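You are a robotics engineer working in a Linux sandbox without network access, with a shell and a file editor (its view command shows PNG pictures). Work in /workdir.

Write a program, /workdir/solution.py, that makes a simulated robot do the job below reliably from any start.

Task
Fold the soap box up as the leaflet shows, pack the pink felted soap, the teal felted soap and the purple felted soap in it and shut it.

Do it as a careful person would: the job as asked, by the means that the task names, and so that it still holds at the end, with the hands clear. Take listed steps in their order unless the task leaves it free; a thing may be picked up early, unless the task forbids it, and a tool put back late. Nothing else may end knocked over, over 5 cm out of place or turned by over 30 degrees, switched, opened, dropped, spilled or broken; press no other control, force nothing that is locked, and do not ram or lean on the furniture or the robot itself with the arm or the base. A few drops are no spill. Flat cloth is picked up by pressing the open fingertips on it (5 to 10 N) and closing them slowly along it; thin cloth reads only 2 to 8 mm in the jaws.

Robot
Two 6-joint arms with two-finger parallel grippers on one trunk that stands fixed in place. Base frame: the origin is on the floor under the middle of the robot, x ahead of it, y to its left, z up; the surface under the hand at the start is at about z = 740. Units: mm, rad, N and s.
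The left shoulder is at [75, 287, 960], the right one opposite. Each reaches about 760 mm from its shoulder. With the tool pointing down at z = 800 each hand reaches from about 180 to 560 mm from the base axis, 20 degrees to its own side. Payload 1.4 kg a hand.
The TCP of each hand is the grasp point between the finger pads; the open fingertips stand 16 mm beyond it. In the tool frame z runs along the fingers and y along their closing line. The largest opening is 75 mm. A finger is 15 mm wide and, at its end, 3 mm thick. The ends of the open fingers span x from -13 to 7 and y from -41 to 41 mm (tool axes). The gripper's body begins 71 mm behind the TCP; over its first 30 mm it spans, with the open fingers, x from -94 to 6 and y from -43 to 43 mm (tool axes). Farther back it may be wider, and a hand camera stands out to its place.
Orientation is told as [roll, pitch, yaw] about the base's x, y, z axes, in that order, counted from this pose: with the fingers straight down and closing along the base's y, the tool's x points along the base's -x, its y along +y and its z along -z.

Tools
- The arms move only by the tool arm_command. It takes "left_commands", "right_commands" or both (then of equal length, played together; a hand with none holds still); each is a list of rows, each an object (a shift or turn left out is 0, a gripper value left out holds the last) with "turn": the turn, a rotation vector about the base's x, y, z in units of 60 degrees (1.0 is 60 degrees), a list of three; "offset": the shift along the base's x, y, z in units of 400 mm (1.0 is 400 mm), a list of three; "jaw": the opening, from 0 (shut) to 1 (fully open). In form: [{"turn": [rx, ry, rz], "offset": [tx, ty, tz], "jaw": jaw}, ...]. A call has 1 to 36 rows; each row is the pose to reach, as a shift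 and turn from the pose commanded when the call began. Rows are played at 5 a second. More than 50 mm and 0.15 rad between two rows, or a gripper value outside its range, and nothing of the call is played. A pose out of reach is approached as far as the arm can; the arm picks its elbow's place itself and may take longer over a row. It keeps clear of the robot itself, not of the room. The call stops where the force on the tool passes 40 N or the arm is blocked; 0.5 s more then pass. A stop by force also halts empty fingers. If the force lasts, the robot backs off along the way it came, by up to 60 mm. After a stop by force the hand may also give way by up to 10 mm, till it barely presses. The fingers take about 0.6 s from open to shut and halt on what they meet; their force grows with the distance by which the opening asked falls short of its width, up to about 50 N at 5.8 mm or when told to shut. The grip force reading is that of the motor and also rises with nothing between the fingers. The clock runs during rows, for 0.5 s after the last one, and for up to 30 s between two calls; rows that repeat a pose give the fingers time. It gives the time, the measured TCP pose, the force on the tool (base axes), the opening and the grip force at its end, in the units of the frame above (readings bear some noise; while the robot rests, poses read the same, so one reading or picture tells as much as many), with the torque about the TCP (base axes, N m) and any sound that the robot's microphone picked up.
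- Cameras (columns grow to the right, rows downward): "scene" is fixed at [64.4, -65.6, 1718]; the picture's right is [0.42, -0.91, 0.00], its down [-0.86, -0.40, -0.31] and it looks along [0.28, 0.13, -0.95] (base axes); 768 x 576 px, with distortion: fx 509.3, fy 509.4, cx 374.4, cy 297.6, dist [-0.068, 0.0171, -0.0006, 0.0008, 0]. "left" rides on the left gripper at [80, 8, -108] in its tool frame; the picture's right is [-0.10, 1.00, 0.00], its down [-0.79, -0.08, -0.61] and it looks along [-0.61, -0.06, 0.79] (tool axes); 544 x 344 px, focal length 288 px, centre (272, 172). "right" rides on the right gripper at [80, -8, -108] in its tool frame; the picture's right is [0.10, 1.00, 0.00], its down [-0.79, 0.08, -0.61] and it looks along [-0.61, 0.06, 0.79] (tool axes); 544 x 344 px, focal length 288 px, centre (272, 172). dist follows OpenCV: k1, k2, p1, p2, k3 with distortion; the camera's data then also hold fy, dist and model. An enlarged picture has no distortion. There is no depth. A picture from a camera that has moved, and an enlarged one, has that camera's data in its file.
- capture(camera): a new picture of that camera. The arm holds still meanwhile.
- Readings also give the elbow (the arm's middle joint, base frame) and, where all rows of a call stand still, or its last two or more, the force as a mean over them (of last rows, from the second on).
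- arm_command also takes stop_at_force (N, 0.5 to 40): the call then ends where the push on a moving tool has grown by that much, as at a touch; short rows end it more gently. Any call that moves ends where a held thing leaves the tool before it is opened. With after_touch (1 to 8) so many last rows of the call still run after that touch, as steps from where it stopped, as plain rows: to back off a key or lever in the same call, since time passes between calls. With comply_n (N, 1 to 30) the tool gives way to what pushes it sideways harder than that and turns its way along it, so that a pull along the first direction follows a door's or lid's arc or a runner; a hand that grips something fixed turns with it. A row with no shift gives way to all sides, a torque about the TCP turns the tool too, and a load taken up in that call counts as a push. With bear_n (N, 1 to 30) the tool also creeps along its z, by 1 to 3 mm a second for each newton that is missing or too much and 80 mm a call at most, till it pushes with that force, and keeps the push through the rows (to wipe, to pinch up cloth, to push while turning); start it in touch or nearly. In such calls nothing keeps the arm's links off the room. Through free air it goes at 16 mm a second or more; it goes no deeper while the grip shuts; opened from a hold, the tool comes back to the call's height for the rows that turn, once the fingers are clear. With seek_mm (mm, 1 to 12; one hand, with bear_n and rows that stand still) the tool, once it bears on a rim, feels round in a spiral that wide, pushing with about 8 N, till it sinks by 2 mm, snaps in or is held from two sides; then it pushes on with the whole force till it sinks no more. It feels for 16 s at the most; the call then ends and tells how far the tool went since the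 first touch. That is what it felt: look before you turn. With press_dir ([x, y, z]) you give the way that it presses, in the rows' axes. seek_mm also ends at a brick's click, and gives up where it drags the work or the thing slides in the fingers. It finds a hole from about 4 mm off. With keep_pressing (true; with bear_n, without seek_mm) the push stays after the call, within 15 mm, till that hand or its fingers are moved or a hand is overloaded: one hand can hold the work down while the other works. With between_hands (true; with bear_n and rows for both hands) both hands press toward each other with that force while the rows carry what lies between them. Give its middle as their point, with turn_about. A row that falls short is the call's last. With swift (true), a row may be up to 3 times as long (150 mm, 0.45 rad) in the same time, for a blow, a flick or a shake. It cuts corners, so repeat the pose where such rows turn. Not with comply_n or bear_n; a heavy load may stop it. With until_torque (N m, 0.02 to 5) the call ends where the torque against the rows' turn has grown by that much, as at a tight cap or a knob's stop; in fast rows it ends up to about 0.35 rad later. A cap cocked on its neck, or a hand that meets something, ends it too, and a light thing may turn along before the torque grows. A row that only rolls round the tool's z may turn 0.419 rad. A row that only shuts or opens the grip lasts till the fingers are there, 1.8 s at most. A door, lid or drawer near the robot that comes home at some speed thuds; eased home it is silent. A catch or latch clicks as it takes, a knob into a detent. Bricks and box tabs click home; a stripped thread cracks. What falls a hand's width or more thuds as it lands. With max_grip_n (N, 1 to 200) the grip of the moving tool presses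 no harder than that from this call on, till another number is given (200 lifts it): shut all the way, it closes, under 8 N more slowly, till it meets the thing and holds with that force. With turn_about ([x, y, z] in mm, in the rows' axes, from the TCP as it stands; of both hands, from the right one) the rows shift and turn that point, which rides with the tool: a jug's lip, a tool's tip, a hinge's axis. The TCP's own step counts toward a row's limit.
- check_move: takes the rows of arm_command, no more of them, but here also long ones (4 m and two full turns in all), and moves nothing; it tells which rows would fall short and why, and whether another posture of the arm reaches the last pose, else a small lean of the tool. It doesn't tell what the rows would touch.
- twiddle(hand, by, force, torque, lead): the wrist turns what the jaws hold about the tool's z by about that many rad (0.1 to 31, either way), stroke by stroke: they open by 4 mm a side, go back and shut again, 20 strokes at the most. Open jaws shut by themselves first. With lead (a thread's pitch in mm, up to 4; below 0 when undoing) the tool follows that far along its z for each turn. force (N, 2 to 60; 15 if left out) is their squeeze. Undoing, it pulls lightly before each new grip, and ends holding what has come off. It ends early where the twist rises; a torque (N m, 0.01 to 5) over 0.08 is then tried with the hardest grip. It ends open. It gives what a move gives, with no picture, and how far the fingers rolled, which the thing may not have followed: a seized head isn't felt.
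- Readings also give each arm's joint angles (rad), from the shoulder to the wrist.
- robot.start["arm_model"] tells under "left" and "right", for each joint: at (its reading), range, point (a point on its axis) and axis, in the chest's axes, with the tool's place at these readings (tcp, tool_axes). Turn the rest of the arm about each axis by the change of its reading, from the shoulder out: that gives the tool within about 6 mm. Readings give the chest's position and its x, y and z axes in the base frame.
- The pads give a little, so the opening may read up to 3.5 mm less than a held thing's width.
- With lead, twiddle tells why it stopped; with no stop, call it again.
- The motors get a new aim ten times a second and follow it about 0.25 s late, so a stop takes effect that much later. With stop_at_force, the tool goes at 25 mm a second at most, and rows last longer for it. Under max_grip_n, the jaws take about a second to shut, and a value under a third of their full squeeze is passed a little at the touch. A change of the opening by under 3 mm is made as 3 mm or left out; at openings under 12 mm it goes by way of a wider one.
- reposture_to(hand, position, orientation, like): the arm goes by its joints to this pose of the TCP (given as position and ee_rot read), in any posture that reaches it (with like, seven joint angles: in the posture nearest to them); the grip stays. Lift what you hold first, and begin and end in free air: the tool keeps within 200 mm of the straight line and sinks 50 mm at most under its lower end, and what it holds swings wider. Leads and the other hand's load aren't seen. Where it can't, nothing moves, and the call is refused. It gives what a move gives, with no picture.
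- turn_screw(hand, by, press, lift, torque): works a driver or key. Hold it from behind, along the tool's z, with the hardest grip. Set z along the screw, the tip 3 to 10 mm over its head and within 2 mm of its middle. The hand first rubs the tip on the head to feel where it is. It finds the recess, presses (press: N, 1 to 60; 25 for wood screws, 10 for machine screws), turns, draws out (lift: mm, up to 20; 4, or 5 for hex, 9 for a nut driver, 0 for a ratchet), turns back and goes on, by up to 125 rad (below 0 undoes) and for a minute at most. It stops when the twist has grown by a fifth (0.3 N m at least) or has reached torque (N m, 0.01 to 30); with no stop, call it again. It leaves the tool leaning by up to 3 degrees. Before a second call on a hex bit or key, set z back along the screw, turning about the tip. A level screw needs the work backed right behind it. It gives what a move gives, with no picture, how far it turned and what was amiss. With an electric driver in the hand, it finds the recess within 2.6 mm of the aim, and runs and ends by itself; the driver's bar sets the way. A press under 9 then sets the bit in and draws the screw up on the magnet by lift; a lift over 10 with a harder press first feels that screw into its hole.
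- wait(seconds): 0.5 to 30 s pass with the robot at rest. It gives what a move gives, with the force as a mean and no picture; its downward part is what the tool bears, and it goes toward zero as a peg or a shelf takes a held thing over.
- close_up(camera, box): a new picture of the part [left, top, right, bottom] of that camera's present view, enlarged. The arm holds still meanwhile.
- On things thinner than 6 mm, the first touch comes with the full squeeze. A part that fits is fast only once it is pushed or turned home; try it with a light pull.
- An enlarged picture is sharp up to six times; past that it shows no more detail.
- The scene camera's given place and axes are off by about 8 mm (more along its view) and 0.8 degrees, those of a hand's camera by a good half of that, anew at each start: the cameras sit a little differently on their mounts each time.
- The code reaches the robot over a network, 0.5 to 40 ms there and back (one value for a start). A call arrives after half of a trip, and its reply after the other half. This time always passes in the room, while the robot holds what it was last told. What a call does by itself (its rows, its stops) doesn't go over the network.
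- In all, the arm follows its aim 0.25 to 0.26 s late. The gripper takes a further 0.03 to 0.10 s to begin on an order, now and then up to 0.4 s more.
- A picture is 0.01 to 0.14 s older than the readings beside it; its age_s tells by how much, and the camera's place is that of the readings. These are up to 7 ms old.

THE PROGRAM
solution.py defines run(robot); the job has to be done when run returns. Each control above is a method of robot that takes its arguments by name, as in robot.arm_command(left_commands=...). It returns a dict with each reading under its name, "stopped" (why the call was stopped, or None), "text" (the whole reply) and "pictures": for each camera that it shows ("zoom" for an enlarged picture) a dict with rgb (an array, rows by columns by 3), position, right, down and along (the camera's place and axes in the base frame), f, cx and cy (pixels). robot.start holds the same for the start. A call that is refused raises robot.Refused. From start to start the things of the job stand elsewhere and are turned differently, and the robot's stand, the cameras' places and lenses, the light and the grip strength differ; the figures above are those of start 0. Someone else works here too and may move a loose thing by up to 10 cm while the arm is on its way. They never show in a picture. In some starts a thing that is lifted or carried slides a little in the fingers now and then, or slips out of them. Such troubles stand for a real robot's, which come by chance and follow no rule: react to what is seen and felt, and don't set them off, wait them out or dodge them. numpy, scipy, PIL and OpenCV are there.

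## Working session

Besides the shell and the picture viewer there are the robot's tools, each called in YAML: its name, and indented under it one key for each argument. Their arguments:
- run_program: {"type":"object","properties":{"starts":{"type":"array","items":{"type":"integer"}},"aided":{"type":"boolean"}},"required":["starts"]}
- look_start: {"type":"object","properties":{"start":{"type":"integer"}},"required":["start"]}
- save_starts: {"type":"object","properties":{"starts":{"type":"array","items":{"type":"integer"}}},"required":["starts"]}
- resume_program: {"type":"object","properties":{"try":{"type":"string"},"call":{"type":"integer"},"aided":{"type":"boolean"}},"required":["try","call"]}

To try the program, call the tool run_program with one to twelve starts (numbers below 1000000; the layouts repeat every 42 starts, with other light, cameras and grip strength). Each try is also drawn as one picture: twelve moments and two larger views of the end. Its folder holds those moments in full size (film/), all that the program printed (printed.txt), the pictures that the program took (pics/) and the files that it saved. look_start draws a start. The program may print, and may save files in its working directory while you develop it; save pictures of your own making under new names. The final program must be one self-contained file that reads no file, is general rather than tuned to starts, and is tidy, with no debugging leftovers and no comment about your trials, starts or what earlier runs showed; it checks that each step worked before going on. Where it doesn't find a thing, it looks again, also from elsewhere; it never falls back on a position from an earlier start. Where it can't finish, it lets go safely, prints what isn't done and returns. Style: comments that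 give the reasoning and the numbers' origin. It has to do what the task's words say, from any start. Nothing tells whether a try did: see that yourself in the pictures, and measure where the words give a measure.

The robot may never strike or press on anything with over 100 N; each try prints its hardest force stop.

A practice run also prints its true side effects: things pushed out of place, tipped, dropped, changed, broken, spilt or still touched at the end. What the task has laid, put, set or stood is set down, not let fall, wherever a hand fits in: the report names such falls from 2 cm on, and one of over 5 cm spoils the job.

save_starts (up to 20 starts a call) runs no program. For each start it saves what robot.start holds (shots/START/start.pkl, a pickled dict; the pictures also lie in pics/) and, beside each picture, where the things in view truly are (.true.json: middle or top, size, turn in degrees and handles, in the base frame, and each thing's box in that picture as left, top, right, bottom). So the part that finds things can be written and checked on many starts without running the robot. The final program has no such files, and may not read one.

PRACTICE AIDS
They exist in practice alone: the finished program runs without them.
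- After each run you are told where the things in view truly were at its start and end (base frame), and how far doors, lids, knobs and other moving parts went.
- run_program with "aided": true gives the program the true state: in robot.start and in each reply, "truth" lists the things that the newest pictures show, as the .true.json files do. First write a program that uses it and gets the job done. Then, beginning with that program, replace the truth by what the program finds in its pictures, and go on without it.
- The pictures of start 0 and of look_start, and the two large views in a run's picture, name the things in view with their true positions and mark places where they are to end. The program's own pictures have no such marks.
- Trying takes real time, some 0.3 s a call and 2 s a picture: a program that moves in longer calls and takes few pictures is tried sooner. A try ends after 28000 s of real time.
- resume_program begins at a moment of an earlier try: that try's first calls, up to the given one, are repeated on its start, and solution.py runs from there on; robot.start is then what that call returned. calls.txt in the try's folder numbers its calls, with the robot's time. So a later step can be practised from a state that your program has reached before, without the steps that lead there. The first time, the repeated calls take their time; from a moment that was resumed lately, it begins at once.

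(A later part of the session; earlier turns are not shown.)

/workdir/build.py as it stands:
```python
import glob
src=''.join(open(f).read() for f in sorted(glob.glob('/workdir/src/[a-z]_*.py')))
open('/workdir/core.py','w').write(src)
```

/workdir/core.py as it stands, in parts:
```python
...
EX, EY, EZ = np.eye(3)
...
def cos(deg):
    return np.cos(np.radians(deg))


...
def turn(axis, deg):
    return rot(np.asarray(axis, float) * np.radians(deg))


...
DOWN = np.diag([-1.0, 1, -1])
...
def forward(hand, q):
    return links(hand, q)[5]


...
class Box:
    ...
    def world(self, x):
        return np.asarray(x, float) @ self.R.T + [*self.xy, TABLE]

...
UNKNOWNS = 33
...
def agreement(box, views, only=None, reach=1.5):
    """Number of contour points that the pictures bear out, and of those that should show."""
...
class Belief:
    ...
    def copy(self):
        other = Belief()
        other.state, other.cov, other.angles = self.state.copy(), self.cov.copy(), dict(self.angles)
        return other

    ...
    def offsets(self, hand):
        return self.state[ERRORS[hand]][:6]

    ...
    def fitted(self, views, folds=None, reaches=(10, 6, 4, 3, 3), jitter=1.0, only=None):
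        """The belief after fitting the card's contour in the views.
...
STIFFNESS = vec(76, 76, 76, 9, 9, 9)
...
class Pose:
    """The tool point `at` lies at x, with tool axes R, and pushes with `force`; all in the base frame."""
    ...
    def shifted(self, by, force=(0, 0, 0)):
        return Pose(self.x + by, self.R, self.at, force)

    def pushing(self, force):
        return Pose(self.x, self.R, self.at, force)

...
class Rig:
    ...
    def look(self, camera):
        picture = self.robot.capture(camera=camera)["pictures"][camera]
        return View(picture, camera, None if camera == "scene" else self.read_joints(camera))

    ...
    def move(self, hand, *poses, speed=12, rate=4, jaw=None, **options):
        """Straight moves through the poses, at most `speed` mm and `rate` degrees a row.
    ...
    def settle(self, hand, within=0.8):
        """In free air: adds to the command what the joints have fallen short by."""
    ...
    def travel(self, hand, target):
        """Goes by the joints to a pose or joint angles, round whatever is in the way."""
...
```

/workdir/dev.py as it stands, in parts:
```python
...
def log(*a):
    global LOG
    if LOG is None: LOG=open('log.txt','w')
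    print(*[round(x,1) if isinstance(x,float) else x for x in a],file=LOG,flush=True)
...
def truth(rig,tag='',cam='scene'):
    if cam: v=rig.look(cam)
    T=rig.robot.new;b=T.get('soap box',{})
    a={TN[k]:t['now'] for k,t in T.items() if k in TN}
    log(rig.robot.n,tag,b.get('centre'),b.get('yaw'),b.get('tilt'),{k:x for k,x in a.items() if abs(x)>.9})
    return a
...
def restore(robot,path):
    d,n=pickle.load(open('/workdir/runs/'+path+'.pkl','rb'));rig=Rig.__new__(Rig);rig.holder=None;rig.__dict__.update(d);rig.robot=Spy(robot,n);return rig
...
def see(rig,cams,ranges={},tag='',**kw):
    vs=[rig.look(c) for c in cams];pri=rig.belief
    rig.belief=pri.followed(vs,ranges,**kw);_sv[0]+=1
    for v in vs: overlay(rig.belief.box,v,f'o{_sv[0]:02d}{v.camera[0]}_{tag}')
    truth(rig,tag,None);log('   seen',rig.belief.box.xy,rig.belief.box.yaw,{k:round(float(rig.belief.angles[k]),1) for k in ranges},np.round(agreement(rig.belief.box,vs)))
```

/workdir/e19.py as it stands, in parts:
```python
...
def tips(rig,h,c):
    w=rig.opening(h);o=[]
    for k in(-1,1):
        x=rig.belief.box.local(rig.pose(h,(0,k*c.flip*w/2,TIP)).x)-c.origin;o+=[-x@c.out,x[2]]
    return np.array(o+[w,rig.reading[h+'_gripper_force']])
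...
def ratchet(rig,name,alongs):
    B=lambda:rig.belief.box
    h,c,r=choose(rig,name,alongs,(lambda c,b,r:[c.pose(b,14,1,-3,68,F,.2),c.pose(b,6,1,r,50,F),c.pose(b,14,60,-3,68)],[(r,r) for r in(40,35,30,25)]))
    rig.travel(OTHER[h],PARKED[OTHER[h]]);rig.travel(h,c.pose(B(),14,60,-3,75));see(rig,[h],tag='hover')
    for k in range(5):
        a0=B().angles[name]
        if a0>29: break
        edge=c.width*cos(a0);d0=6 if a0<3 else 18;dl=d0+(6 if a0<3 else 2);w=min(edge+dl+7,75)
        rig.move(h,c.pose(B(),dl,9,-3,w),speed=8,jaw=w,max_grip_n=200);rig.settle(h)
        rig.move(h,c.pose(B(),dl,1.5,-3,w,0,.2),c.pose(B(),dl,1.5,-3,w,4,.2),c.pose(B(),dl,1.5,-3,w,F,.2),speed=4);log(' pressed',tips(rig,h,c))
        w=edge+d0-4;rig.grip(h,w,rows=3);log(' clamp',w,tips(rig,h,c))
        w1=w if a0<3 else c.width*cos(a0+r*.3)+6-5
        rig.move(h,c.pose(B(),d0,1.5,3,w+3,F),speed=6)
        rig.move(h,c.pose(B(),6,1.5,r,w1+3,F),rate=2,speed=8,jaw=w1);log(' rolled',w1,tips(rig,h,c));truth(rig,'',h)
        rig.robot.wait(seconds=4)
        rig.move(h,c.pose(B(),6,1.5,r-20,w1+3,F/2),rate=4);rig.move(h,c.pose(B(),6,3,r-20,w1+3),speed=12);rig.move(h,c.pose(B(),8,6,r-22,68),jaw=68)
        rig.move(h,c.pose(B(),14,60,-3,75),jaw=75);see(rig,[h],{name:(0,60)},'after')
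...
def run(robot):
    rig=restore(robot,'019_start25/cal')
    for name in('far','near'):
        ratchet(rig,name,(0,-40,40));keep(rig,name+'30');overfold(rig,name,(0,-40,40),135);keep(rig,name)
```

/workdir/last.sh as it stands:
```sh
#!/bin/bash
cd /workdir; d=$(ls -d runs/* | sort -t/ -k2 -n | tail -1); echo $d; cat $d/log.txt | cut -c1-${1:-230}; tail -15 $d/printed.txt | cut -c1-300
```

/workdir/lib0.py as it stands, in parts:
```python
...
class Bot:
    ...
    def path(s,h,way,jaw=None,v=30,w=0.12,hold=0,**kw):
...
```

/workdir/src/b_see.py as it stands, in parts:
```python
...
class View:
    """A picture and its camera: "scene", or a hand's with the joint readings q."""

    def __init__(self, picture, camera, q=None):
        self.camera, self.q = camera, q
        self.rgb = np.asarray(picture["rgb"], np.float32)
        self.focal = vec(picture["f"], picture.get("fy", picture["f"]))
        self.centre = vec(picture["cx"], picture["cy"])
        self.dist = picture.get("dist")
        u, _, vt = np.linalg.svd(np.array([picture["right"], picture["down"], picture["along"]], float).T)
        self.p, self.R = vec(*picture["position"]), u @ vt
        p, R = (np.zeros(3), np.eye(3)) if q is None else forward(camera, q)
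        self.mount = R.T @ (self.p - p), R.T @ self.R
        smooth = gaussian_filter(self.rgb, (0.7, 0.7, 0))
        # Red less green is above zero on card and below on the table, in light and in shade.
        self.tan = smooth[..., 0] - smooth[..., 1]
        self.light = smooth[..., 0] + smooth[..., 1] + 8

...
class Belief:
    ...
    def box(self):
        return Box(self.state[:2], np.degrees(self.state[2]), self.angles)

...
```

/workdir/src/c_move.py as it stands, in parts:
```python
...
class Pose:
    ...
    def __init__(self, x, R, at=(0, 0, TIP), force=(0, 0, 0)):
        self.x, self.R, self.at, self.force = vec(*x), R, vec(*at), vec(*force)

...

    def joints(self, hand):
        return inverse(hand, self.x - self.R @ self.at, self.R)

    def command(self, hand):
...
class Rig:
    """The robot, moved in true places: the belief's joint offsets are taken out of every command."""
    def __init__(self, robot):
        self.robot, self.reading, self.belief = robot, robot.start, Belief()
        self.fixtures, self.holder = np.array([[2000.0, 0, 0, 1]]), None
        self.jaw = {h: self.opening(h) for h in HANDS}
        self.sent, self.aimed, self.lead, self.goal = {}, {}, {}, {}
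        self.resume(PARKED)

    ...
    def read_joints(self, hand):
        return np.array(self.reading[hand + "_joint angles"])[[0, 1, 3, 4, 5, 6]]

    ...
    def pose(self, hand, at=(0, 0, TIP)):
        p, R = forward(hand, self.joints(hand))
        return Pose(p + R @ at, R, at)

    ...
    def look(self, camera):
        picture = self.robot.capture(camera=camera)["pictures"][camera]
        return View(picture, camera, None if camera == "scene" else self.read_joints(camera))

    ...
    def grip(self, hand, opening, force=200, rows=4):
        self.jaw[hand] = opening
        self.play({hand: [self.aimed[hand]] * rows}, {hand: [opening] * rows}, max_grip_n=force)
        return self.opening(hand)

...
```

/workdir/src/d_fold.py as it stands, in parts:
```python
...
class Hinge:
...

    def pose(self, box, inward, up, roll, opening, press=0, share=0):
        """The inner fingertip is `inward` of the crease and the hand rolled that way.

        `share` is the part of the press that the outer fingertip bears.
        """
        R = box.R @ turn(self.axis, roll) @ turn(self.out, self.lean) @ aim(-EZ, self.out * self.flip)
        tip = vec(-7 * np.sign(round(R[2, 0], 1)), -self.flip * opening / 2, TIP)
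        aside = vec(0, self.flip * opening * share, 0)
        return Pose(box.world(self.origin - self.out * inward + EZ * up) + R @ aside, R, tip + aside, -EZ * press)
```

resume_program:
  try: "019_start25"
  call: 16
  aided: true

```text
start 25: the program crashed; ended at 124 s after 67 calls; force stops 0; side effects: none; picture: runs/033_start25/film.png
truly, at the start (base frame, mm): soap box middle [388.0, 188.0, 741.0], turned -5.0 degrees; pink felted soap middle [485.0, -131.0, 755.0], turned -97.0 degrees; soap box inside top [388.0, 190.0, 743.0], turned -5.0 degrees; teal felted soap middle [569.0, -140.0, 755.0], turned -97.0 degrees; purple felted soap middle [654.0, -150.0, 755.0], turned -97.0 degrees; soap box left front ear middle [268.0, 87.0, 741.0], turned to -0.0 degrees (shut 90.0, open 0.0); soap box left side middle [278.0, 199.0, 741.0], turned to 0.0 degrees (shut 90.0, open 0.0); soap box front wall middle [377.0, 79.0, 741.0], turned to -0.0 degrees (shut 90.0, open 0.0); soap box wall top middle [375.0, 52.0, 741.0], turned to -0.0 degrees (shut 90.0, open 0.0); soap box inner wall middle [372.0, 26.0, 741.0], turned to 0.0 degrees (shut 90.0, open 0.0); soap box left back ear middle [289.0, 308.0, 741.0], turned to 0.0 degrees (shut 90.0, open 0.0); soap box right front ear middle [487.0, 66.0, 741.0], turned to -0.0 degrees (shut 90.0, open 0.0); soap box back wall middle [398.0, 298.0, 741.0], turned to -0.0 degrees (shut 90.0, open 0.0); soap box right side middle [497.0, 178.0, 741.0], turned to 0.0 degrees (shut 90.0, open 0.0); soap box right back ear middle [508.0, 287.0, 741.0], turned to 0.0 degrees (shut 90.0, open 0.0); soap box left lid wing middle [309.0, 415.0, 741.0], turned to 0.0 degrees (shut 90.0,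 open 0.0)
truly, at the end (base frame, mm): soap box middle [355.0, 193.0, 742.0], turned -7.0 degrees; pink felted soap middle [485.0, -131.0, 755.0], turned -97.0 degrees; soap box inside top [355.0, 195.0, 743.0], turned -7.0 degrees; teal felted soap middle [569.0, -140.0, 755.0], turned -97.0 degrees; purple felted soap middle [654.0, -150.0, 755.0], turned -97.0 degrees; soap box left side middle [245.0, 207.0, 742.0], turned to 0.0 degrees (shut 90.0, open 0.0); soap box front wall middle [341.0, 84.0, 742.0], turned to 0.0 degrees (shut 90.0, open 0.0); soap box back wall middle [368.0, 303.0, 742.0], turned to 0.0 degrees (shut 90.0, open 0.0); soap box right side middle [464.0, 179.0, 742.0], turned to 0.0 degrees (shut 90.0, open 0.0); soap box wall top middle [337.0, 57.0, 742.0], turned to -0.0 degrees (shut 90.0, open 0.0); soap box left front ear middle [231.0, 95.0, 742.0], turned to 0.0 degrees (shut 90.0, open 0.0); soap box left back ear middle [259.0, 316.0, 742.0], turned to 0.0 degrees (shut 90.0, open 0.0); soap box inner wall middle [334.0, 31.0, 742.0], turned to -0.0 degrees (shut 90.0, open 0.0); soap box right front ear middle [450.0, 68.0, 742.0], turned to 0.0 degrees (shut 90.0, open 0.0); soap box right back ear middle [477.0, 288.0, 742.0], turned to 0.0 degrees (shut 90.0, open 0.0); soap box lid middle [382.0, 407.0, 741.0], turned to -0.0 degrees (shut 90.0, open 0.0)
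truly, parts that move: soap box left front ear turns from 90 (shut) to 0 (open) degrees: -0 at the start, -0 to -0 on the way, 0 at the end; soap box left side turns from 90 (shut) to 0 (open) degrees: 0 at the start, 0 to 0 on the way, 0 at the end; soap box front wall turns from 90 (shut) to 0 (open) degrees: -0 at the start, -0 to -0 on the way, 0 at the end; soap box wall top turns from 90 (shut) to 0 (open) degrees: -0 at the start, -0 to -0 on the way, -0 at the end; soap box inner wall turns from 90 (shut) to 0 (open) degrees: 0 at the start, 0 to 0 on the way, -0 at the end; soap box left back ear turns from 90 (shut) to 0 (open) degrees: 0 at the start, 0 to 0 on the way, 0 at the end; soap box right front ear turns from 90 (shut) to 0 (open) degrees: -0 at the start, -0 to -0 on the way, 0 at the end; soap box back wall turns from 90 (shut) to 0 (open) degrees: -0 at the start, -0 to -0 on the way, 0 at the end
Traceback (most recent call last):
  File "solution.py", line 21, in run
    slide(rig,h,vec(420,-50,739.5),DOWN,-EY,tag='table')
    ~~~~~^^^^^^^^^^^^^^^^^^^^^^^^^^^^^^^^^^^^^^^^^^^^^^^
  File "solution.py", line 4, in slide
    P=Pose(x,R,at);rig.travel(h,P.shifted(EZ*25));rig.move(h,P.shifted(EZ*5));rig.settle(h);rig.move(h,P.pushing([0,0,-3]),P.pushing([0,0,-F]),speed=5)
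                   ~~~~~~~~~~^^^^^^^^^^^^^^^^^^^^
  File "/workdir/core.py", line 740, in travel
    raise GiveUp("a pose is out of reach")
core.GiveUp: a pose is out of reach
```

```bash
cd /workdir && ./last.sh
```

```text
runs/033_start25
24 card +x [388.0, 188.0, 741.0] -5.0 0 {}
  L 15 [19.9 -0.2 -0. ] F [  4.7   0.1 -11.8] 0.4 [-7.8, -0.1, 13.1]
  L 30 [33.4 -0.6 -0.1] F [  4.6   0.2 -11.7] 0.4 [-8.8, -0.2, 14.1]
  L 45 [49.1 -0.7  0.2] F [  4.8   0.1 -12. ] 0.4 [-10.8, 1.4, 13.3]
28  [428.0, 186.0, 741.0] -3.0 0 {}
30  [429.0, 186.0, 742.0] -3.0 0 {}
38 card -x [429.0, 186.0, 741.0] -3.0 0 {}
  L 15 [-18.9  -1.6  -0.5] F [ -4.5   0.6 -11.8] 0.4 [7.8, -0.4, 8.3]
  L 30 [-31.   -2.8  -0. ] F [ -4.3   0.7 -12.1] 0.4 [7.4, -0.3, 11.4]
  L 45 [-47.6  -3.4  -0.2] F [ -4.4   0.8 -12.1] 0.4 [6.6, 0.4, 11.5]
42  [393.0, 185.0, 741.0] -5.0 0 {}
44  [391.0, 184.0, 742.0] -5.0 0 {}
52 card +y [391.0, 184.0, 741.0] -5.0 0 {}
  L 15 [-0.5 16.6  0.5] F [  0.    4.9 -12. ] 0.4 [1.8, -7.6, 9.1]
  L 30 [-0.3 31.   0.2] F [  0.1   4.7 -12.1] 0.4 [1.0, -6.6, 10.9]
  L 45 [-1.6 46.7  0.1] F [ -0.    4.8 -11.9] 0.4 [2.3, -6.1, 11.2]
56  [390.0, 223.0, 741.0] -5.0 0 {}
58  [390.0, 223.0, 742.0] -5.0 0 {}
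64 card lean -y [390.0, 223.0, 741.0] -5.0 0 {}
  L 15 [  1.6 -10.    0.4] F [  0.4  -6.2 -14.3] 0.4 [-4.6, 7.5, 17.3]
  L 30 [  2.7 -22.1   0.2] F [  0.5  -6.6 -14.5] 0.4 [-2.4, 8.0, 16.2]
  L 45 [  3.5 -35.8   0.5] F [  0.4  -6.8 -14.7] 0.5 [-0.1, 7.3, 15.6]
68  [392.0, 197.0, 741.0] -5.0 0 {}
70  [392.0, 195.0, 742.0] -5.0 0 {}
77 closed tilt -x [392.0, 195.0, 741.0] -5.0 0 {}
  L 15 [-15.4  -2.   -1. ] F [ -3.4   0.8 -13.2] 0.3 [5.8, 0.7, 10.3]
  L 30 [-30.4  -2.8  -1. ] F [ -2.7   1.  -13.8] 0.2 [6.2, -1.1, 10.0]
  L 45 [-44.   -3.   -0.7] F [ -3.4   0.8 -13.1] 0.3 [6.7, -0.2, 8.9]
81  [356.0, 193.0, 741.0] -7.0 0 {}
83  [355.0, 193.0, 742.0] -7.0 0 {}
Traceback (most recent call last):
  File "solution.py", line 21, in run
    slide(rig,h,vec(420,-50,739.5),DOWN,-EY,tag='table')
    ~~~~~^^^^^^^^^^^^^^^^^^^^^^^^^^^^^^^^^^^^^^^^^^^^^^^
  File "solution.py", line 4, in slide
    P=Pose(x,R,at);rig.travel(h,P.shifted(EZ*25));rig.move(h,P.shifted(EZ*5));rig.settle(h);rig.move(h,P.pushing([0,0,-3]),P.pushing([0,0,-F]),speed=5)
                   ~~~~~~~~~~^^^^^^^^^^^^^^^^^^^^
  File "/workdir/core.py", line 740, in travel
    raise GiveUp("a pose is out of reach")
core.GiveUp: a pose is out of reach
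```

```bash
cd /workdir && cat > e21.py <<'E'
import sys,time;sys.path.insert(0,'/workdir')
from dev import *
def run(robot):
    rig=restore(robot,'019_start25/cal');h='left';B=lambda:rig.belief.box;D=[]
    def shot(tag,P):
        v=rig.look(h);D.append((tag,v,P,rig.aimed[h].copy()+rig.lead[h],rig.robot.new.get('soap box')))
    for yaw,uv in((-90,(0,20)),(0,(30,-30))):
        R=turn(EZ,yaw)@DOWN;P=Pose(B().world([*uv,2]),R)
        rig.travel(h,P.shifted(EZ*60));see(rig,[h]);rig.move(h,P.shifted(EZ*6));rig.settle(h);shot('air',P)
        for F in([0,0,-3],[0,0,-8],[0,0,-14],[0,0,-20],[2,0,-20],[4,0,-20],[6,0,-20],[0,0,-20],[-3,0,-20],[-6,0,-20],[0,0,-20],[0,3,-20],[0,6,-20],[0,0,-20],[0,-3,-20],[0,-6,-20],[0,0,-20],[0,0,-8]):
            rig.move(h,P.pushing(F),speed=5);shot(str(F),P.pushing(F))
        rig.move(h,P,P.shifted(EZ*6));shot('air',P);rig.move(h,P.shifted(EZ*40))
    pickle.dump((D,rig.belief),open('load.pkl','wb'))
E
cp e21.py solution.py
cat > t7.py <<'E'
from dev import *
import glob
D,bel=pickle.load(open(sorted(glob.glob('runs/*/load.pkl'))[-1],'rb'));h='left'
for tag,v,P,cmd,T in D:
    b=bel.copy();b.cov=np.eye(UNKNOWNS)*1e-10;b.cov[3:9,3:9]=np.diag(np.radians([1,1,1,2,2,2])**2)
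    if tag=='air': ref=None
    f=b.fitted([v],reaches=(24,16,10,6,4,3,3),jitter=.05);dq=f.offsets(h)-bel.offsets(h)
    q=v.q+bel.offsets(h);p0,R0=forward(h,q);p1,R1=forward(h,q+dq);tau=(cmd-q)*STIFFNESS
    print(f'{tag:13}',np.degrees(dq).round(1),'tau',tau.round(2).tolist(),'read',p0+R0@P.at-P.x,'true',p1+R1@P.at-P.x,np.round(agreement(f.box,[v]))[0],T and T['centre'][:2])
E
```

```text
(no output)
```

resume_program:
  try: "019_start25"
  call: 16
  aided: true

```text
start 25: the program ran to its end; ended at 117 s after 93 calls; force stops 0; side effects: none; picture: runs/034_start25/film.png
truly, at the start (base frame, mm): soap box middle [388.0, 188.0, 741.0], turned -5.0 degrees; pink felted soap middle [485.0, -131.0, 755.0], turned -97.0 degrees; soap box inside top [388.0, 190.0, 743.0], turned -5.0 degrees; teal felted soap middle [569.0, -140.0, 755.0], turned -97.0 degrees; purple felted soap middle [654.0, -150.0, 755.0], turned -97.0 degrees; soap box left front ear middle [268.0, 87.0, 741.0], turned to -0.0 degrees (shut 90.0, open 0.0); soap box left side middle [278.0, 199.0, 741.0], turned to 0.0 degrees (shut 90.0, open 0.0); soap box front wall middle [377.0, 79.0, 741.0], turned to -0.0 degrees (shut 90.0, open 0.0); soap box wall top middle [375.0, 52.0, 741.0], turned to -0.0 degrees (shut 90.0, open 0.0); soap box inner wall middle [372.0, 26.0, 741.0], turned to 0.0 degrees (shut 90.0, open 0.0); soap box left back ear middle [289.0, 308.0, 741.0], turned to 0.0 degrees (shut 90.0, open 0.0); soap box right front ear middle [487.0, 66.0, 741.0], turned to -0.0 degrees (shut 90.0, open 0.0); soap box back wall middle [398.0, 298.0, 741.0], turned to -0.0 degrees (shut 90.0, open 0.0); soap box right side middle [497.0, 178.0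, 741.0], turned to 0.0 degrees (shut 90.0, open 0.0); soap box right back ear middle [508.0, 287.0, 741.0], turned to 0.0 degrees (shut 90.0, open 0.0); soap box left lid wing middle [309.0, 415.0, 741.0], turned to 0.0 degrees (shut 90.0, open 0.0)
truly, at the end (base frame, mm): soap box middle [388.0, 189.0, 742.0], turned -5.0 degrees; pink felted soap middle [485.0, -131.0, 755.0], turned -97.0 degrees; soap box inside top [388.0, 190.0, 743.0], turned -5.0 degrees; teal felted soap middle [569.0, -140.0, 755.0], turned -97.0 degrees; purple felted soap middle [654.0, -150.0, 755.0], turned -97.0 degrees; soap box right side middle [498.0, 178.0, 742.0], turned to 0.0 degrees (shut 90.0, open 0.0); soap box front wall middle [378.0, 79.0, 742.0], turned to 0.0 degrees (shut 90.0, open 0.0); soap box wall top middle [375.0, 52.0, 742.0], turned to -0.0 degrees (shut 90.0, open 0.0); soap box right front ear middle [487.0, 66.0, 742.0], turned to 0.0 degrees (shut 90.0, open 0.0); soap box inner wall middle [372.0, 26.0, 742.0], turned to -0.0 degrees (shut 90.0, open 0.0); soap box back wall middle [399.0, 298.0, 742.0], turned to 0.0 degrees (shut 90.0, open 0.0); soap box left side middle [278.0, 199.0, 742.0], turned to 0.0 degrees (shut 90.0, open 0.0); soap box right back ear middle [508.0, 287.0, 742.0], turned to 0.0 degrees (shut 90.0, open 0.0); soap box left front ear middle [268.0, 87.0, 742.0], turned to -0.0 degrees (shut 90.0, open 0.0); soap box lid middle [409.0, 403.0, 742.0], turned to -0.0 degrees (shut 90.0, open 0.0); soap box right lid wing middle [509.0, 396.0, 742.0], turned to 0.0 degrees (shut 90.0, open 0.0)
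truly, parts that move: soap box left front ear turns from 90 (shut) to 0 (open) degrees: -0 at the start, -0 to -0 on the way, -0 at the end; soap box left side turns from 90 (shut) to 0 (open) degrees: 0 at the start, 0 to 0 on the way, 0 at the end; soap box front wall turns from 90 (shut) to 0 (open) degrees: -0 at the start, -0 to -0 on the way, 0 at the end; soap box wall top turns from 90 (shut) to 0 (open) degrees: -0 at the start, -0 to -0 on the way, -0 at the end; soap box inner wall turns from 90 (shut) to 0 (open) degrees: 0 at the start, 0 to 0 on the way, -0 at the end; soap box left back ear turns from 90 (shut) to 0 (open) degrees: 0 at the start, 0 to 0 on the way, 0 at the end; soap box right front ear turns from 90 (shut) to 0 (open) degrees: -0 at the start, -0 to -0 on the way, 0 at the end; soap box back wall turns from 90 (shut) to 0 (open) degrees: -0 at the start, -0 to -0 on the way, 0 at the end
```

```bash
cd /workdir && ./last.sh | tail -5; python3 t7.py
```

```text
runs/034_start25
18  [388.0, 188.0, 741.0] -5.0 0 {}
   seen [391.4 190.4] -4.8 {} [181. 311.]
65  [388.0, 189.0, 742.0] -5.0 0 {}
   seen [393.  190.2] -4.8 {} [170. 249.]
air           [-0.3  0.  -0.1  0.1  0.1 -0.1] tau [-0.01, -0.54, -0.22, 0.0, 0.03, 0.03] read [-1.7 -0.3  4.2] true [-0.3  1.5  4.8] 76.0 [388.0, 188.0]
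[0, 0, -3]    [-0.  -0.2 -0.1  0.1  0.3  0.2] tau [-0.01, 1.92, 1.26, -0.13, -0.08, 0.03] read [-0.5 -1.8  0.6] true [ 0.5 -1.   2. ] 69.0 [388.0, 188.0]
[0, 0, -8]    [-0.  -0.2 -0.1  0.1  0.4  0.2] tau [-0.01, 3.54, 1.94, -0.19, -0.27, 0.01] read [-1.  -2.1  0.1] true [ 0.3 -1.1  2. ] 69.0 [388.0, 188.0]
[0, 0, -14]   [-0.  -0.3 -0.1  0.2  0.5  0.1] tau [-0.01, 5.4, 2.87, -0.25, -0.54, -0.01] read [-0.5 -1.7 -0.3] true [ 1.2 -0.6  2.3] 71.0 [388.0, 188.0]
[0, 0, -20]   [-0.  -0.4 -0.2  0.2  0.5  0.1] tau [-0.01, 7.19, 3.87, -0.35, -0.78, 0.01] read [-0.9 -1.7 -1. ] true [ 1.3 -0.5  2. ] 71.0 [388.0, 188.0]
[2, 0, -20]   [-0.  -0.3 -0.1  0.4  0.5  0.1] tau [-0.4, 5.67, 2.27, -0.88, -0.57, -0.13] read [-0.1 -1.1 -1. ] true [1.  0.2 1.7] 72.0 [388.0, 188.0]
[4, 0, -20]   [-0.  -0.3 -0.1  0.5  0.4  0.1] tau [-0.61, 4.64, 1.32, -1.3, -0.45, -0.23] read [ 1.  -1.2 -0.7] true [1.3 0.4 1.8] 72.0 [388.0, 188.0]
[6, 0, -20]   [-0.  -0.3 -0.1  0.6  0.4  0.1] tau [-0.79, 4.39, 0.52, -1.75, -0.34, -0.32] read [ 2.2 -1.3  0. ] true [1.7 0.4 2.1] 74.0 [388.0, 188.0]
[0, 0, -20]   [-0.2 -0.2 -0.3  0.3  0.5  0.1] tau [0.04, 7.04, 4.09, -0.29, -0.79, 0.0] read [-1.5 -2.5 -1. ] true [ 1.3 -0.6  1.8] 71.0 [388.0, 188.0]
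[-3, 0, -20]  [-0.1 -0.4 -0.4 -0.4  0.7  0.2] tau [0.31, 7.65, 4.91, 0.34, -0.99, 0.13] read [-5.6 -0.8 -1.7] true [ 1.  -0.6  2.2] 71.0 [388.0, 188.0]
[-6, 0, -20]  [-0.2 -0.4 -0.6 -0.5  0.6  0.1] tau [0.42, 8.1, 5.96, 1.03, -1.18, 0.26] read [-7.8 -0.8 -2.6] true [ 0.6 -0.7  1.5] 72.0 [388.0, 188.0]
[0, 0, -20]   [-0.1 -0.3 -0.2  0.3  0.5  0.1] tau [-0.4, 5.45, 2.92, -0.39, -0.73, -0.09] read [-0.3 -1.4 -0.6] true [1.2 0.  1.8] 72.0 [388.0, 188.0]
[0, 3, -20]   [-0.  -0.3 -0.2  0.1  0.4  0.1] tau [-1.1, 6.18, 4.21, -0.03, -0.22, -0.08] read [-1.2  0.4 -0.9] true [1.2 1.  1.6] 71.0 [388.0, 188.0]
[0, 6, -20]   [-0.1 -0.4 -0.4 -0.2 -0.1 -0. ] tau [-1.95, 6.91, 4.52, 0.23, 0.23, -0.08] read [-4.   3.6 -1.7] true [1.2 1.6 1.7] 72.0 [388.0, 189.0]
[0, 0, -20]   [-0.2 -0.2 -0.3  0.4  0.5  0.2] tau [0.04, 5.45, 2.92, -0.37, -0.78, -0.08] read [-0.3 -3.1 -0.8] true [ 1.9 -1.2  1.8] 73.0 [388.0, 189.0]
[0, -3, -20]  [-0.2 -0.2 -0.3  0.5  0.6  0.3] tau [0.89, 5.21, 2.44, -0.66, -1.27, -0.08] read [-0.6 -4.1 -0.8] true [ 1.1 -1.3  1.7] 73.0 [388.0, 189.0]
[0, -6, -20]  [-0.1 -0.2 -0.1  0.3  0.9  0.5] tau [1.74, 4.96, 1.96, -0.92, -1.74, -0.09] read [-0.6 -5.7 -1. ] true [ 0.6 -2.5  1.4] 72.0 [388.0, 189.0]
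[0, 0, -20]   [-0.1 -0.3 -0.2  0.2  0.5  0.1] tau [-0.25, 6.42, 4.09, -0.28, -0.7, -0.06] read [-0.5 -1.2 -1.1] true [1.4 0.  1.4] 72.0 [388.0, 188.0]
[0, 0, -8]    [-0.  -0.2 -0.1  0.3  0.3  0.1] tau [-0.25, 1.87, 0.92, -0.1, -0.24, -0.04] read [ 0.9 -1.1  0.7] true [ 1.4 -0.1  2.3] 71.0 [388.0, 188.0]
air           [-0.1  0.  -0.1  0.1  0.1  0. ] tau [-0.25, -1.83, 0.07, -0.01, 0.03, -0.04] read [-0.2  0.7  3.4] true [0.4 1.2 3.8] 74.0 [388.0, 189.0]
air           [-0.2  0.3 -0.5  0.5 -0.   0. ] tau [0.18, -0.16, 0.37, -0.07, 0.0, 0.01] read [-0.2 -0.   5.4] true [0.4 1.2 5.3] 110.0 [388.0, 189.0]
[0, 0, -3]    [-0.2  0.1 -0.4  0.4 -0.   0.1] tau [0.03, 2.15, 1.03, -0.19, 0.05, -0.01] read [-0.6 -0.   1. ] true [-0.   1.1  1.6] 113.0 [388.0, 189.0]
[0, 0, -8]    [-0.2  0.  -0.3  0.3 -0.1  0.1] tau [0.18, 3.9, 1.73, -0.39, 0.15, 0.01] read [-1.2  0.7  0.3] true [-0.4  1.7  1.1] 114.0 [388.0, 189.0]
[0, 0, -14]   [-0.  -0.1 -0.3  0.3 -0.1  0.2] tau [0.33, 6.09, 2.67, -0.61, 0.22, 0.01] read [-0.2  1.5 -0.1] true [0.5 1.  1.4] 113.0 [388.0, 189.0]
[0, 0, -20]   [-0.3 -0.1 -0.3  0.4 -0.2  0.1] tau [0.03, 8.29, 3.38, -0.83, 0.29, -0.01] read [-1.4  0.6 -0.9] true [-0.1  1.3  1.2] 114.0 [388.0, 189.0]
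[2, 0, -20]   [ 0.  -0.  -0.3  0.6 -0.3  0.1] tau [-0.36, 6.37, 2.68, -1.44, 0.44, 0.03] read [ 0.5  1.4 -0.5] true [-0.1  0.5  1.3] 114.0 [388.0, 189.0]
[4, 0, -20]   [ 0.1 -0.1 -0.2  0.7 -0.3  0.1] tau [-0.49, 5.49, 1.63, -1.86, 0.55, 0.01] read [ 2.   2.  -0.1] true [0.6 1.  1.7] 115.0 [388.0, 189.0]
[6, 0, -20]   [ 0.1 -0.1 -0.3  0.8 -0.4  0.1] tau [-0.77, 5.08, 0.73, -2.32, 0.65, 0.01] read [ 1.8  2.5 -0.5] true [-0.2  1.4  1.4] 114.0 [388.0, 189.0]
[0, 0, -20]   [-0.2 -0.1 -0.3  0.4 -0.2  0.2] tau [0.36, 7.98, 3.76, -0.78, 0.22, 0.01] read [-1.4  1.2 -1.3] true [-0.2  1.7  0.8] 113.0 [388.0, 189.0]
[-3, 0, -20]  [-0.3 -0.2 -0.5  0.2  0.   0.2] tau [0.64, 8.6, 4.8, -0.1, 0.09, 0.03] read [-3.6  0.2 -1.2] true [0.2 0.9 1.5] 114.0 [388.0, 189.0]
[-6, 0, -20]  [-0.4 -0.1 -0.7 -0.3  0.2  0.2] tau [1.06, 8.99, 5.99, 0.5, -0.06, 0.03] read [-7.4  0.8 -1.4] true [0.  1.4 1.2] 113.0 [388.0, 188.0]
[0, 0, -20]   [-0.  -0.1 -0.3  0.5 -0.2  0.1] tau [-0.07, 6.39, 2.58, -0.89, 0.3, 0.01] read [-0.7  2.1 -0.9] true [-0.8  1.5  0.9] 113.0 [388.0, 189.0]
[0, 3, -20]   [ 0.1 -0.1 -0.3  0.3 -0.4  0.3] tau [-1.0, 7.35, 3.39, -0.51, 0.79, -0.18] read [-0.3  3.5 -0.5] true [0.1 1.  1.4] 115.0 [388.0, 189.0]
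[0, 6, -20]   [ 0.2 -0.2 -0.4  0.2 -0.5  0.4] tau [-1.92, 8.0, 3.94, -0.23, 1.29, -0.29] read [-1.3  5.1 -1.4] true [0.4 1.2 1.2] 114.0 [388.0, 189.0]
[0, 0, -20]   [-0.2 -0.  -0.4  0.5 -0.1  0.2] tau [0.36, 6.31, 2.89, -0.92, 0.24, 0.01] read [-0.7  0.5 -0.4] true [0.3 1.3 1.2] 115.0 [388.0, 189.0]
[0, -3, -20]  [-0.4 -0.1 -0.3  0.6  0.2 -0. ] tau [1.29, 6.1, 2.49, -1.16, -0.21, 0.13] read [-0.9 -1.7 -0.4] true [0.2 1.6 1.3] 113.0 [388.0, 189.0]
[0, -6, -20]  [-0.4 -0.  -0.3  0.6  0.4  0. ] tau [2.21, 6.11, 1.8, -1.38, -0.7, 0.26] read [-1.6 -2.8 -0.1] true [-0.6  1.1  1.3] 114.0 [388.0, 189.0]
[0, 0, -20]   [-0.  -0.1 -0.2  0.3 -0.2  0.2] tau [-0.07, 7.57, 3.38, -0.73, 0.29, -0.05] read [-0.7  2.6 -0.9] true [-0.   1.7  0.9] 114.0 [388.0, 189.0]
[0, 0, -8]    [-0.   0.1 -0.4  0.4 -0.1  0.1] tau [-0.07, 2.31, 0.7, -0.31, 0.07, -0.05] read [0.5 1.4 1. ] true [0.6 1.2 1.6] 113.0 [388.0, 189.0]
air           [-0.2  0.3 -0.3  0.2  0.   0.1] tau [-0.15, -1.36, -0.57, 0.05, -0.02, -0.05] read [-0.8  0.9  3.5] true [-0.2  1.8  2.8] 113.0 [388.0, 189.0]
```

```bash
cd /workdir
python3 - <<'E'
s=open('src/c_move.py').read()
s=s.replace('''    def joints(self, hand):
        return self.read_joints(hand) + self.belief.offsets(hand)
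''','''    def flex(self, hand):
        """Under load the links give by a further 8 % of what the motors give, which no reading shows."""
        return 0.08 * (self.read_joints(hand) + self.belief.offsets(hand) - self.aimed[hand])

    def joints(self, hand):
        return self.read_joints(hand) + self.belief.offsets(hand) + self.flex(hand)
''')
s=s.replace('''        return View(picture, camera, None if camera == "scene" else self.read_joints(camera))''','''        return View(picture, camera) if camera == "scene" else View(picture, camera, self.read_joints(camera), self.flex(camera))''')
open('src/c_move.py','w').write(s)
s=open('src/b_see.py').read()
s=s.replace('''    def __init__(self, picture, camera, q=None):
        self.camera, self.q = camera, q''','''    def __init__(self, picture, camera, q=None, flex=0):
        self.camera, self.q = camera, None if q is None else q + flex''')
open('src/b_see.py','w').write(s)
s=open('src/d_fold.py').read()
s=s.replace("press=0, share=0):","press=0, share=0, shove=0):").replace("R, tip + aside, -EZ * press)","R, tip + aside,\n                    -EZ * press - box.R @ self.out * shove)")
open('src/d_fold.py','w').write(s)
s=open('e19.py').read()
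a=s.index("        edge=c.width*cos(a0)");b=s.index("        rig.robot.wait(seconds=4)")
s=s[:a]+'''        edge=c.width*cos(a0);d0=12 if a0<3 else 18;dl=d0+3;w=min(edge+dl+7,75)
        rig.move(h,c.pose(B(),dl,9,-3,w),speed=8,jaw=w,max_grip_n=200);rig.settle(h)
        rig.move(h,c.pose(B(),dl,1.5,-3,w,0,.15),c.pose(B(),dl,1.5,-3,w,4,.15),c.pose(B(),dl,1.5,-3,w,F,.15,L),speed=4);log(' pressed',tips(rig,h,c))
        w=edge+d0-4;rig.grip(h,w,rows=3);log(' clamp',w,tips(rig,h,c))
        ok=rig.move(h,c.pose(B(),d0,1.5,3,w+3,F,0,L),speed=6);w-=4
        if ok:
            rig.grip(h,w,rows=2);log(' clamp',w,tips(rig,h,c))
            w1=w-3.1 if a0<3 else c.width*cos(a0+r*.3)+6-5
            ok=rig.move(h,c.pose(B(),6,1.5,r,w1+3,F,0,L),rate=2,speed=8,jaw=w1);log(' rolled',w1,tips(rig,h,c));truth(rig,'',h)
        if not ok:
            rig.grip(h,70);rig.move(h,rig.pose(h).shifted(EZ*15));rig.move(h,c.pose(B(),14,60,-3,75),jaw=75);see(rig,[h],{name:(0,60)},'after');continue
'''+s[b:]
s=s.replace("F=21","F=22;L=5").replace("c.pose(b,14,1,-3,68,F,.2),c.pose(b,6,1,r,50,F)","c.pose(b,14,1,-3,68,F,.15,L),c.pose(b,6,1,r,50,F,0,L)")
s=s.replace("for name in('far','near'):","for name in('near','far'):")
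open('e19.py','w').write(s)
E
python3 build.py; cp e19.py solution.py
```

```text
(no output)
```

resume_program:
  try: "019_start25"
  call: 16
  aided: true

```text
start 25: the program ran to its end; ended at 362 s after 204 calls; force stops 5, the hardest at 44 N; side effects: none; picture: runs/035_start25/film.png
truly, at the start (base frame, mm): soap box middle [388.0, 188.0, 741.0], turned -5.0 degrees; pink felted soap middle [485.0, -131.0, 755.0], turned -97.0 degrees; soap box inside top [388.0, 190.0, 743.0], turned -5.0 degrees; teal felted soap middle [569.0, -140.0, 755.0], turned -97.0 degrees; purple felted soap middle [654.0, -150.0, 755.0], turned -97.0 degrees; soap box left front ear middle [268.0, 87.0, 741.0], turned to -0.0 degrees (shut 90.0, open 0.0); soap box left side middle [278.0, 199.0, 741.0], turned to 0.0 degrees (shut 90.0, open 0.0); soap box front wall middle [377.0, 79.0, 741.0], turned to -0.0 degrees (shut 90.0, open 0.0); soap box wall top middle [375.0, 52.0, 741.0], turned to -0.0 degrees (shut 90.0, open 0.0); soap box inner wall middle [372.0, 26.0, 741.0], turned to 0.0 degrees (shut 90.0, open 0.0); soap box left back ear middle [289.0, 308.0, 741.0], turned to 0.0 degrees (shut 90.0, open 0.0); soap box right front ear middle [487.0, 66.0, 741.0], turned to -0.0 degrees (shut 90.0, open 0.0); soap box back wall middle [398.0, 298.0, 741.0], turned to -0.0 degrees (shut 90.0, open 0.0); soap box right side middle [497.0, 178.0, 741.0], turned to 0.0 degrees (shut 90.0, open 0.0); soap box right back ear middle [508.0, 287.0, 741.0], turned to 0.0 degrees (shut 90.0, open 0.0); soap box left lid wing middle [309.0, 415.0, 741.0], turned to 0.0 degrees (shut 90.0, open 0.0)
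truly, at the end (base frame, mm): soap box middle [379.0, 202.0, 742.0], turned -4.0 degrees; pink felted soap middle [485.0, -131.0, 755.0], turned -97.0 degrees; soap box inside top [379.0, 204.0, 743.0], turned -4.0 degrees; teal felted soap middle [569.0, -140.0, 755.0], turned -97.0 degrees; purple felted soap middle [654.0, -150.0, 755.0], turned -97.0 degrees; soap box right side middle [473.0, 195.0, 764.0], turned to 72.0 degrees (shut 90.0, open 0.0); soap box right back ear middle [480.0, 305.0, 764.0], turned to 0.2 degrees (shut 90.0, open 0.0); soap box right front ear middle [465.0, 83.0, 764.0], turned to 0.3 degrees (shut 90.0, open 0.0); soap box front wall middle [371.0, 92.0, 742.0], turned to 0.1 degrees (shut 90.0, open 0.0); soap box back wall middle [387.0, 312.0, 742.0], turned to 0.0 degrees (shut 90.0, open 0.0); soap box wall top middle [369.0, 65.0, 742.0], turned to -0.1 degrees (shut 90.0, open 0.0); soap box left side middle [287.0, 208.0, 764.0], turned to 75.8 degrees (shut 90.0, open 0.0); soap box inner wall middle [368.0, 39.0, 742.0], turned to -0.0 degrees (shut 90.0, open 0.0); leaflet middle [693.0, 311.0, 888.0], turned -84.0 degrees; soap box right lid wing middle [494.0, 413.0, 742.0], turned to 0.1 degrees (shut 90.0, open 0.0); soap box left front ear middle [279.0, 96.0, 764.0], turned to -0.2 degrees (shut 90.0, open 0.0)
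truly, parts that move: soap box left front ear turns from 90 (shut) to 0 (open) degrees: -0 at the start, -0.2 to -0 on the way, -0.2 at the end; soap box left side turns from 90 (shut) to 0 (open) degrees: 0 at the start, 0 to 130.4 on the way, 75.8 at the end; soap box front wall turns from 90 (shut) to 0 (open) degrees: -0 at the start, -0 to 1 on the way, 0.1 at the end; soap box wall top turns from 90 (shut) to 0 (open) degrees: -0 at the start, -0.1 to -0 on the way, -0.1 at the end; soap box inner wall turns from 90 (shut) to 0 (open) degrees: 0 at the start, 0 to 0 on the way, -0 at the end; soap box left back ear turns from 90 (shut) to 0 (open) degrees: 0 at the start, 0 to 0.1 on the way, 0 at the end; soap box right front ear turns from 90 (shut) to 0 (open) degrees: -0 at the start, -0 to 1 on the way, 0.3 at the end; soap box back wall turns from 90 (shut) to 0 (open) degrees: -0 at the start, -0.4 to 0.6 on the way, 0 at the end
```

```bash
cd /workdir && ./last.sh
```

```text
runs/035_start25
choose near left [-86.5   0.    0. ] 1 0 (40, np.float64(27.28874534533304))
20 hover [388.0, 188.0, 741.0] -5.0 0 {}
   seen [391.7 190.8] -4.8 {} [172. 366.]
 pressed [ 16.3   3.  -52.4  -0.2  68.8   0.1]
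 clamp 54.9 [ 10.2   2.6 -47.9  -0.2  58.2  17.3]
 clamp 50.9 [  5.    2.8 -45.3   6.7  50.5   0.1]
 rolled 47.8 [  1.8   7.4 -35.7  39.6  49.4   0.1]
31  [391.0, 189.0, 741.0] -5.0 0 {}
37 after [392.0, 188.0, 742.0] -5.0 0 {}
   seen [395.5 189.4] -5.1 {'near': 0.2} [175. 365.]
 pressed [ 15.    3.2 -53.4   0.1  68.5   0. ]
 clamp 54.9 [  9.8   2.7 -48.5  -0.1  58.3  16.9]
 clamp 50.9 [  5.6   2.8 -43.9   6.2  49.6   8.7]
 rolled 47.8 [  1.6   7.6 -33.5  37.9  46.4   0. ]
48  [394.0, 189.0, 741.0] -5.0 0 {'near': 12.5}
54 after [395.0, 189.0, 742.0] -5.0 0 {'near': 12.5}
   seen [398.6 189.9] -5.2 {'near': 12.7} [172. 366.]
 pressed [ 23.5   3.5 -50.4  -0.   74.    0. ]
 clamp 59.8 [ 15.5   2.9 -47.1   0.1  62.7  15.5]
 clamp 55.8 [ 13.2   3.3 -44.9   7.6  58.3  13.4]
  TEXT 64 ['stopped in row 4 (left hand): the force on the tool passed its limit at 40 N (the readings are from after the stop); the commanded pose is now the measured one']
 rolled 43.6 [  4.9   3.7 -46.3  13.2  52.    0. ]
67  [399.0, 189.0, 742.0] -5.0 0 {'near': 13.4}
71 after [400.0, 189.0, 742.0] -5.0 0 {'near': 13.4}
   seen [403.3 189.8] -4.8 {'near': 14.0} [176. 362.]
 pressed [ 20.    3.1 -54.    0.1  74.    0.1]
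 clamp 59.5 [ 16.    3.1 -46.8   0.2  62.8  16.2]
  TEXT 80 ['stopped in row 1 (left hand): the force on the tool passed its limit at 40 N (the readings are from after the stop); the commanded pose is now the measured one']
 clamp 55.5 [  8.9   2.6 -48.9   7.2  58.    0. ]
 rolled 43.2 [  4.6   7.7 -27.6  35.2  42.4   0. ]
84  [401.0, 190.0, 741.0] -5.0 0 {'near': 13.4}
90 after [402.0, 190.0, 742.0] -5.0 0 {'near': 13.4}
   seen [405.8 190.6] -4.8 {'near': 13.6} [170. 365.]
 pressed [ 21.7   3.5 -53.    0.2  74.8   0.1]
  TEXT 97 ['stopped in row 1 (left hand): the force on the tool passed its limit at 41 N (the readings are from after the stop); the commanded pose is now the measured one']
 clamp 59.6 [ 20.4   4.6 -52.    1.6  72.5   0. ]
 clamp 55.6 [ 15.    3.4 -41.4   6.9  56.5   6. ]
  TEXT 102 ['stopped in row 6 (left hand): the force on the tool passed its limit at 40 N (the readings are from after the stop); the commanded pose is now the measured one']
 rolled 43.3 [  5.1   4.7 -43.1  18.5  50.1   0. ]
105  [408.0, 190.0, 742.0] -5.0 0 {'near': 13.4}
109 after [409.0, 190.0, 742.0] -5.0 0 {'near': 13.4}
   seen [412.7 191.2] -4.8 {'near': 13.3} [170. 364.]
KEEP near30 call 109
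choose near left [-86.5   0.    0. ] -1 0 (40, np.float64(15.21905510316958))
112 hover [409.0, 190.0, 742.0] -5.0 0 {'near': 13.4}
   seen [412.8 189.6] -5.0 {} [151. 247.]
 closing [-13.3  13.5 -33.5  13.1  20.2  33.6]
 pinch [-13.8  19.9 -29.4  20.6  15.6  56.6]
121  [417.0, 190.0, 741.0] -6.0 0 {'near': 39.0}
 over [ 2.7 31.7  1.2 33.   1.9 57. ]
124  [388.0, 194.0, 741.0] -4.0 0 {'near': 130.4}
  TEXT 125 ['stopped in row 11 (left hand): the force on the tool passed its limit at 44 N (the readings are from after the stop); the commanded pose is now the measured one']
131 after [386.0, 199.0, 742.0] -2.0 0 {'near': 76.9}
   seen [389.7 199.1] -1.9 {'near': 77.4} [161. 259.]
KEEP near call 131
choose far left [ 86.5 -40.    0. ] 1 0 (40, np.float64(11.03945853948241))
134 hover [386.0, 199.0, 742.0] -2.0 0 {'near': 76.9}
   seen [391.5 200. ] -2.1 {} [123. 232.]
 pressed [ 14.8   3.9 -53.9   0.9  68.8   0. ]
 clamp 54.9 [ 10.2   4.  -47.7   1.3  57.9  17.1]
 clamp 50.9 [  5.4   4.6 -44.9   8.2  50.5   0. ]
 rolled 47.8 [  4.8   4.9 -30.9  34.5  46.4   0.1]
145  [384.0, 199.0, 741.0] -3.0 0 {'near': 76.7}
151 after [384.0, 199.0, 741.0] -3.0 0 {'near': 76.7}
   seen [389.4 200. ] -2.2 {'far': 2.1} [123. 232.]
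 pressed [ 16.9   4.3 -51.    1.1  68.    0.1]
 clamp 54.9 [ 10.    3.6 -46.9   1.1  57.   12.3]
 clamp 50.9 [  7.2   4.1 -44.7   7.5  52.    7.9]
 rolled 47.8 [  5.6   5.4 -30.6  35.5  47.1   0.1]
162  [383.0, 199.0, 741.0] -3.0 0 {'far': 5.6, 'near': 76.5}
168 after [383.0, 199.0, 742.0] -3.0 0 {'far': 5.6, 'near': 76.5}
   seen [388.6 199.9] -2.4 {'far': 6.7} [122. 233.]
 pressed [ 22.3   3.9 -52.1   0.6  74.5   0. ]
 clamp 60.6 [ 15.1   3.2 -46.7   0.3  61.9   8. ]
 clamp 56.6 [ 11.7   4.6 -46.6   8.9  58.5  10.7]
 rolled 45.4 [  3.7   3.9 -31.9  33.3  46.2   5.7]
179  [382.0, 199.0, 741.0] -3.0 0 {'far': 50.2, 'near': 76.4}
  TEXT 182 ['stopped in row 3 (left hand): the held thing left the tool; the commanded pose is now the measured one']
187 after [381.0, 199.0, 741.0] -3.0 0 {'far': 26.3, 'near': 76.4}
   seen [387.5 199.7] -2.9 {'far': 28.0} [122. 232.]
 pressed [ 24.1   3.9 -46.8   0.4  71.    0. ]
 clamp 55.4 [ 15.7   4.  -41.3   1.5  57.1  11.7]
 clamp 51.4 [ 13.4   4.5 -39.4   7.6  52.9   6.4]
 rolled 36.9 [  4.9   3.5 -23.6  26.8  36.8   7.4]
194  [378.0, 199.0, 741.0] -3.0 0 {'far': 75.0, 'near': 76.2}
200 after [380.0, 199.0, 742.0] -3.0 0 {'far': 40.9, 'near': 76.2}
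   seen [386.4 199.4] -3.3 {'far': 41.5} [125. 240.]
KEEP far30 call 200
choose far left [86.5  0.   0. ] 1 0 (45, np.float64(7.550964336437232))
203 hover [380.0, 199.0, 742.0] -3.0 0 {'far': 40.9, 'near': 76.2}
   seen [386.4 200.2] -3.3 {} [130. 275.]
 closing [ -2.7   2.9 -16.8   1.9  14.2   2.6]
 pinch [ 0.8  3.3 -1.3  3.2  2.1 56.9]
212  [381.0, 202.0, 741.0] -4.0 0 {'far': 87.8, 'near': 76.1}
 over [14.3  5.5  5.  13.6 12.3 57. ]
215  [370.0, 205.0, 741.0] -5.0 0 {'far': 124.2, 'near': 75.8}
220 after [379.0, 202.0, 742.0] -4.0 0 {'far': 72.0, 'near': 75.8}
   seen [395.4 209.2] -4.3 {'far': 83.3} [205. 355.]
KEEP far call 220
```

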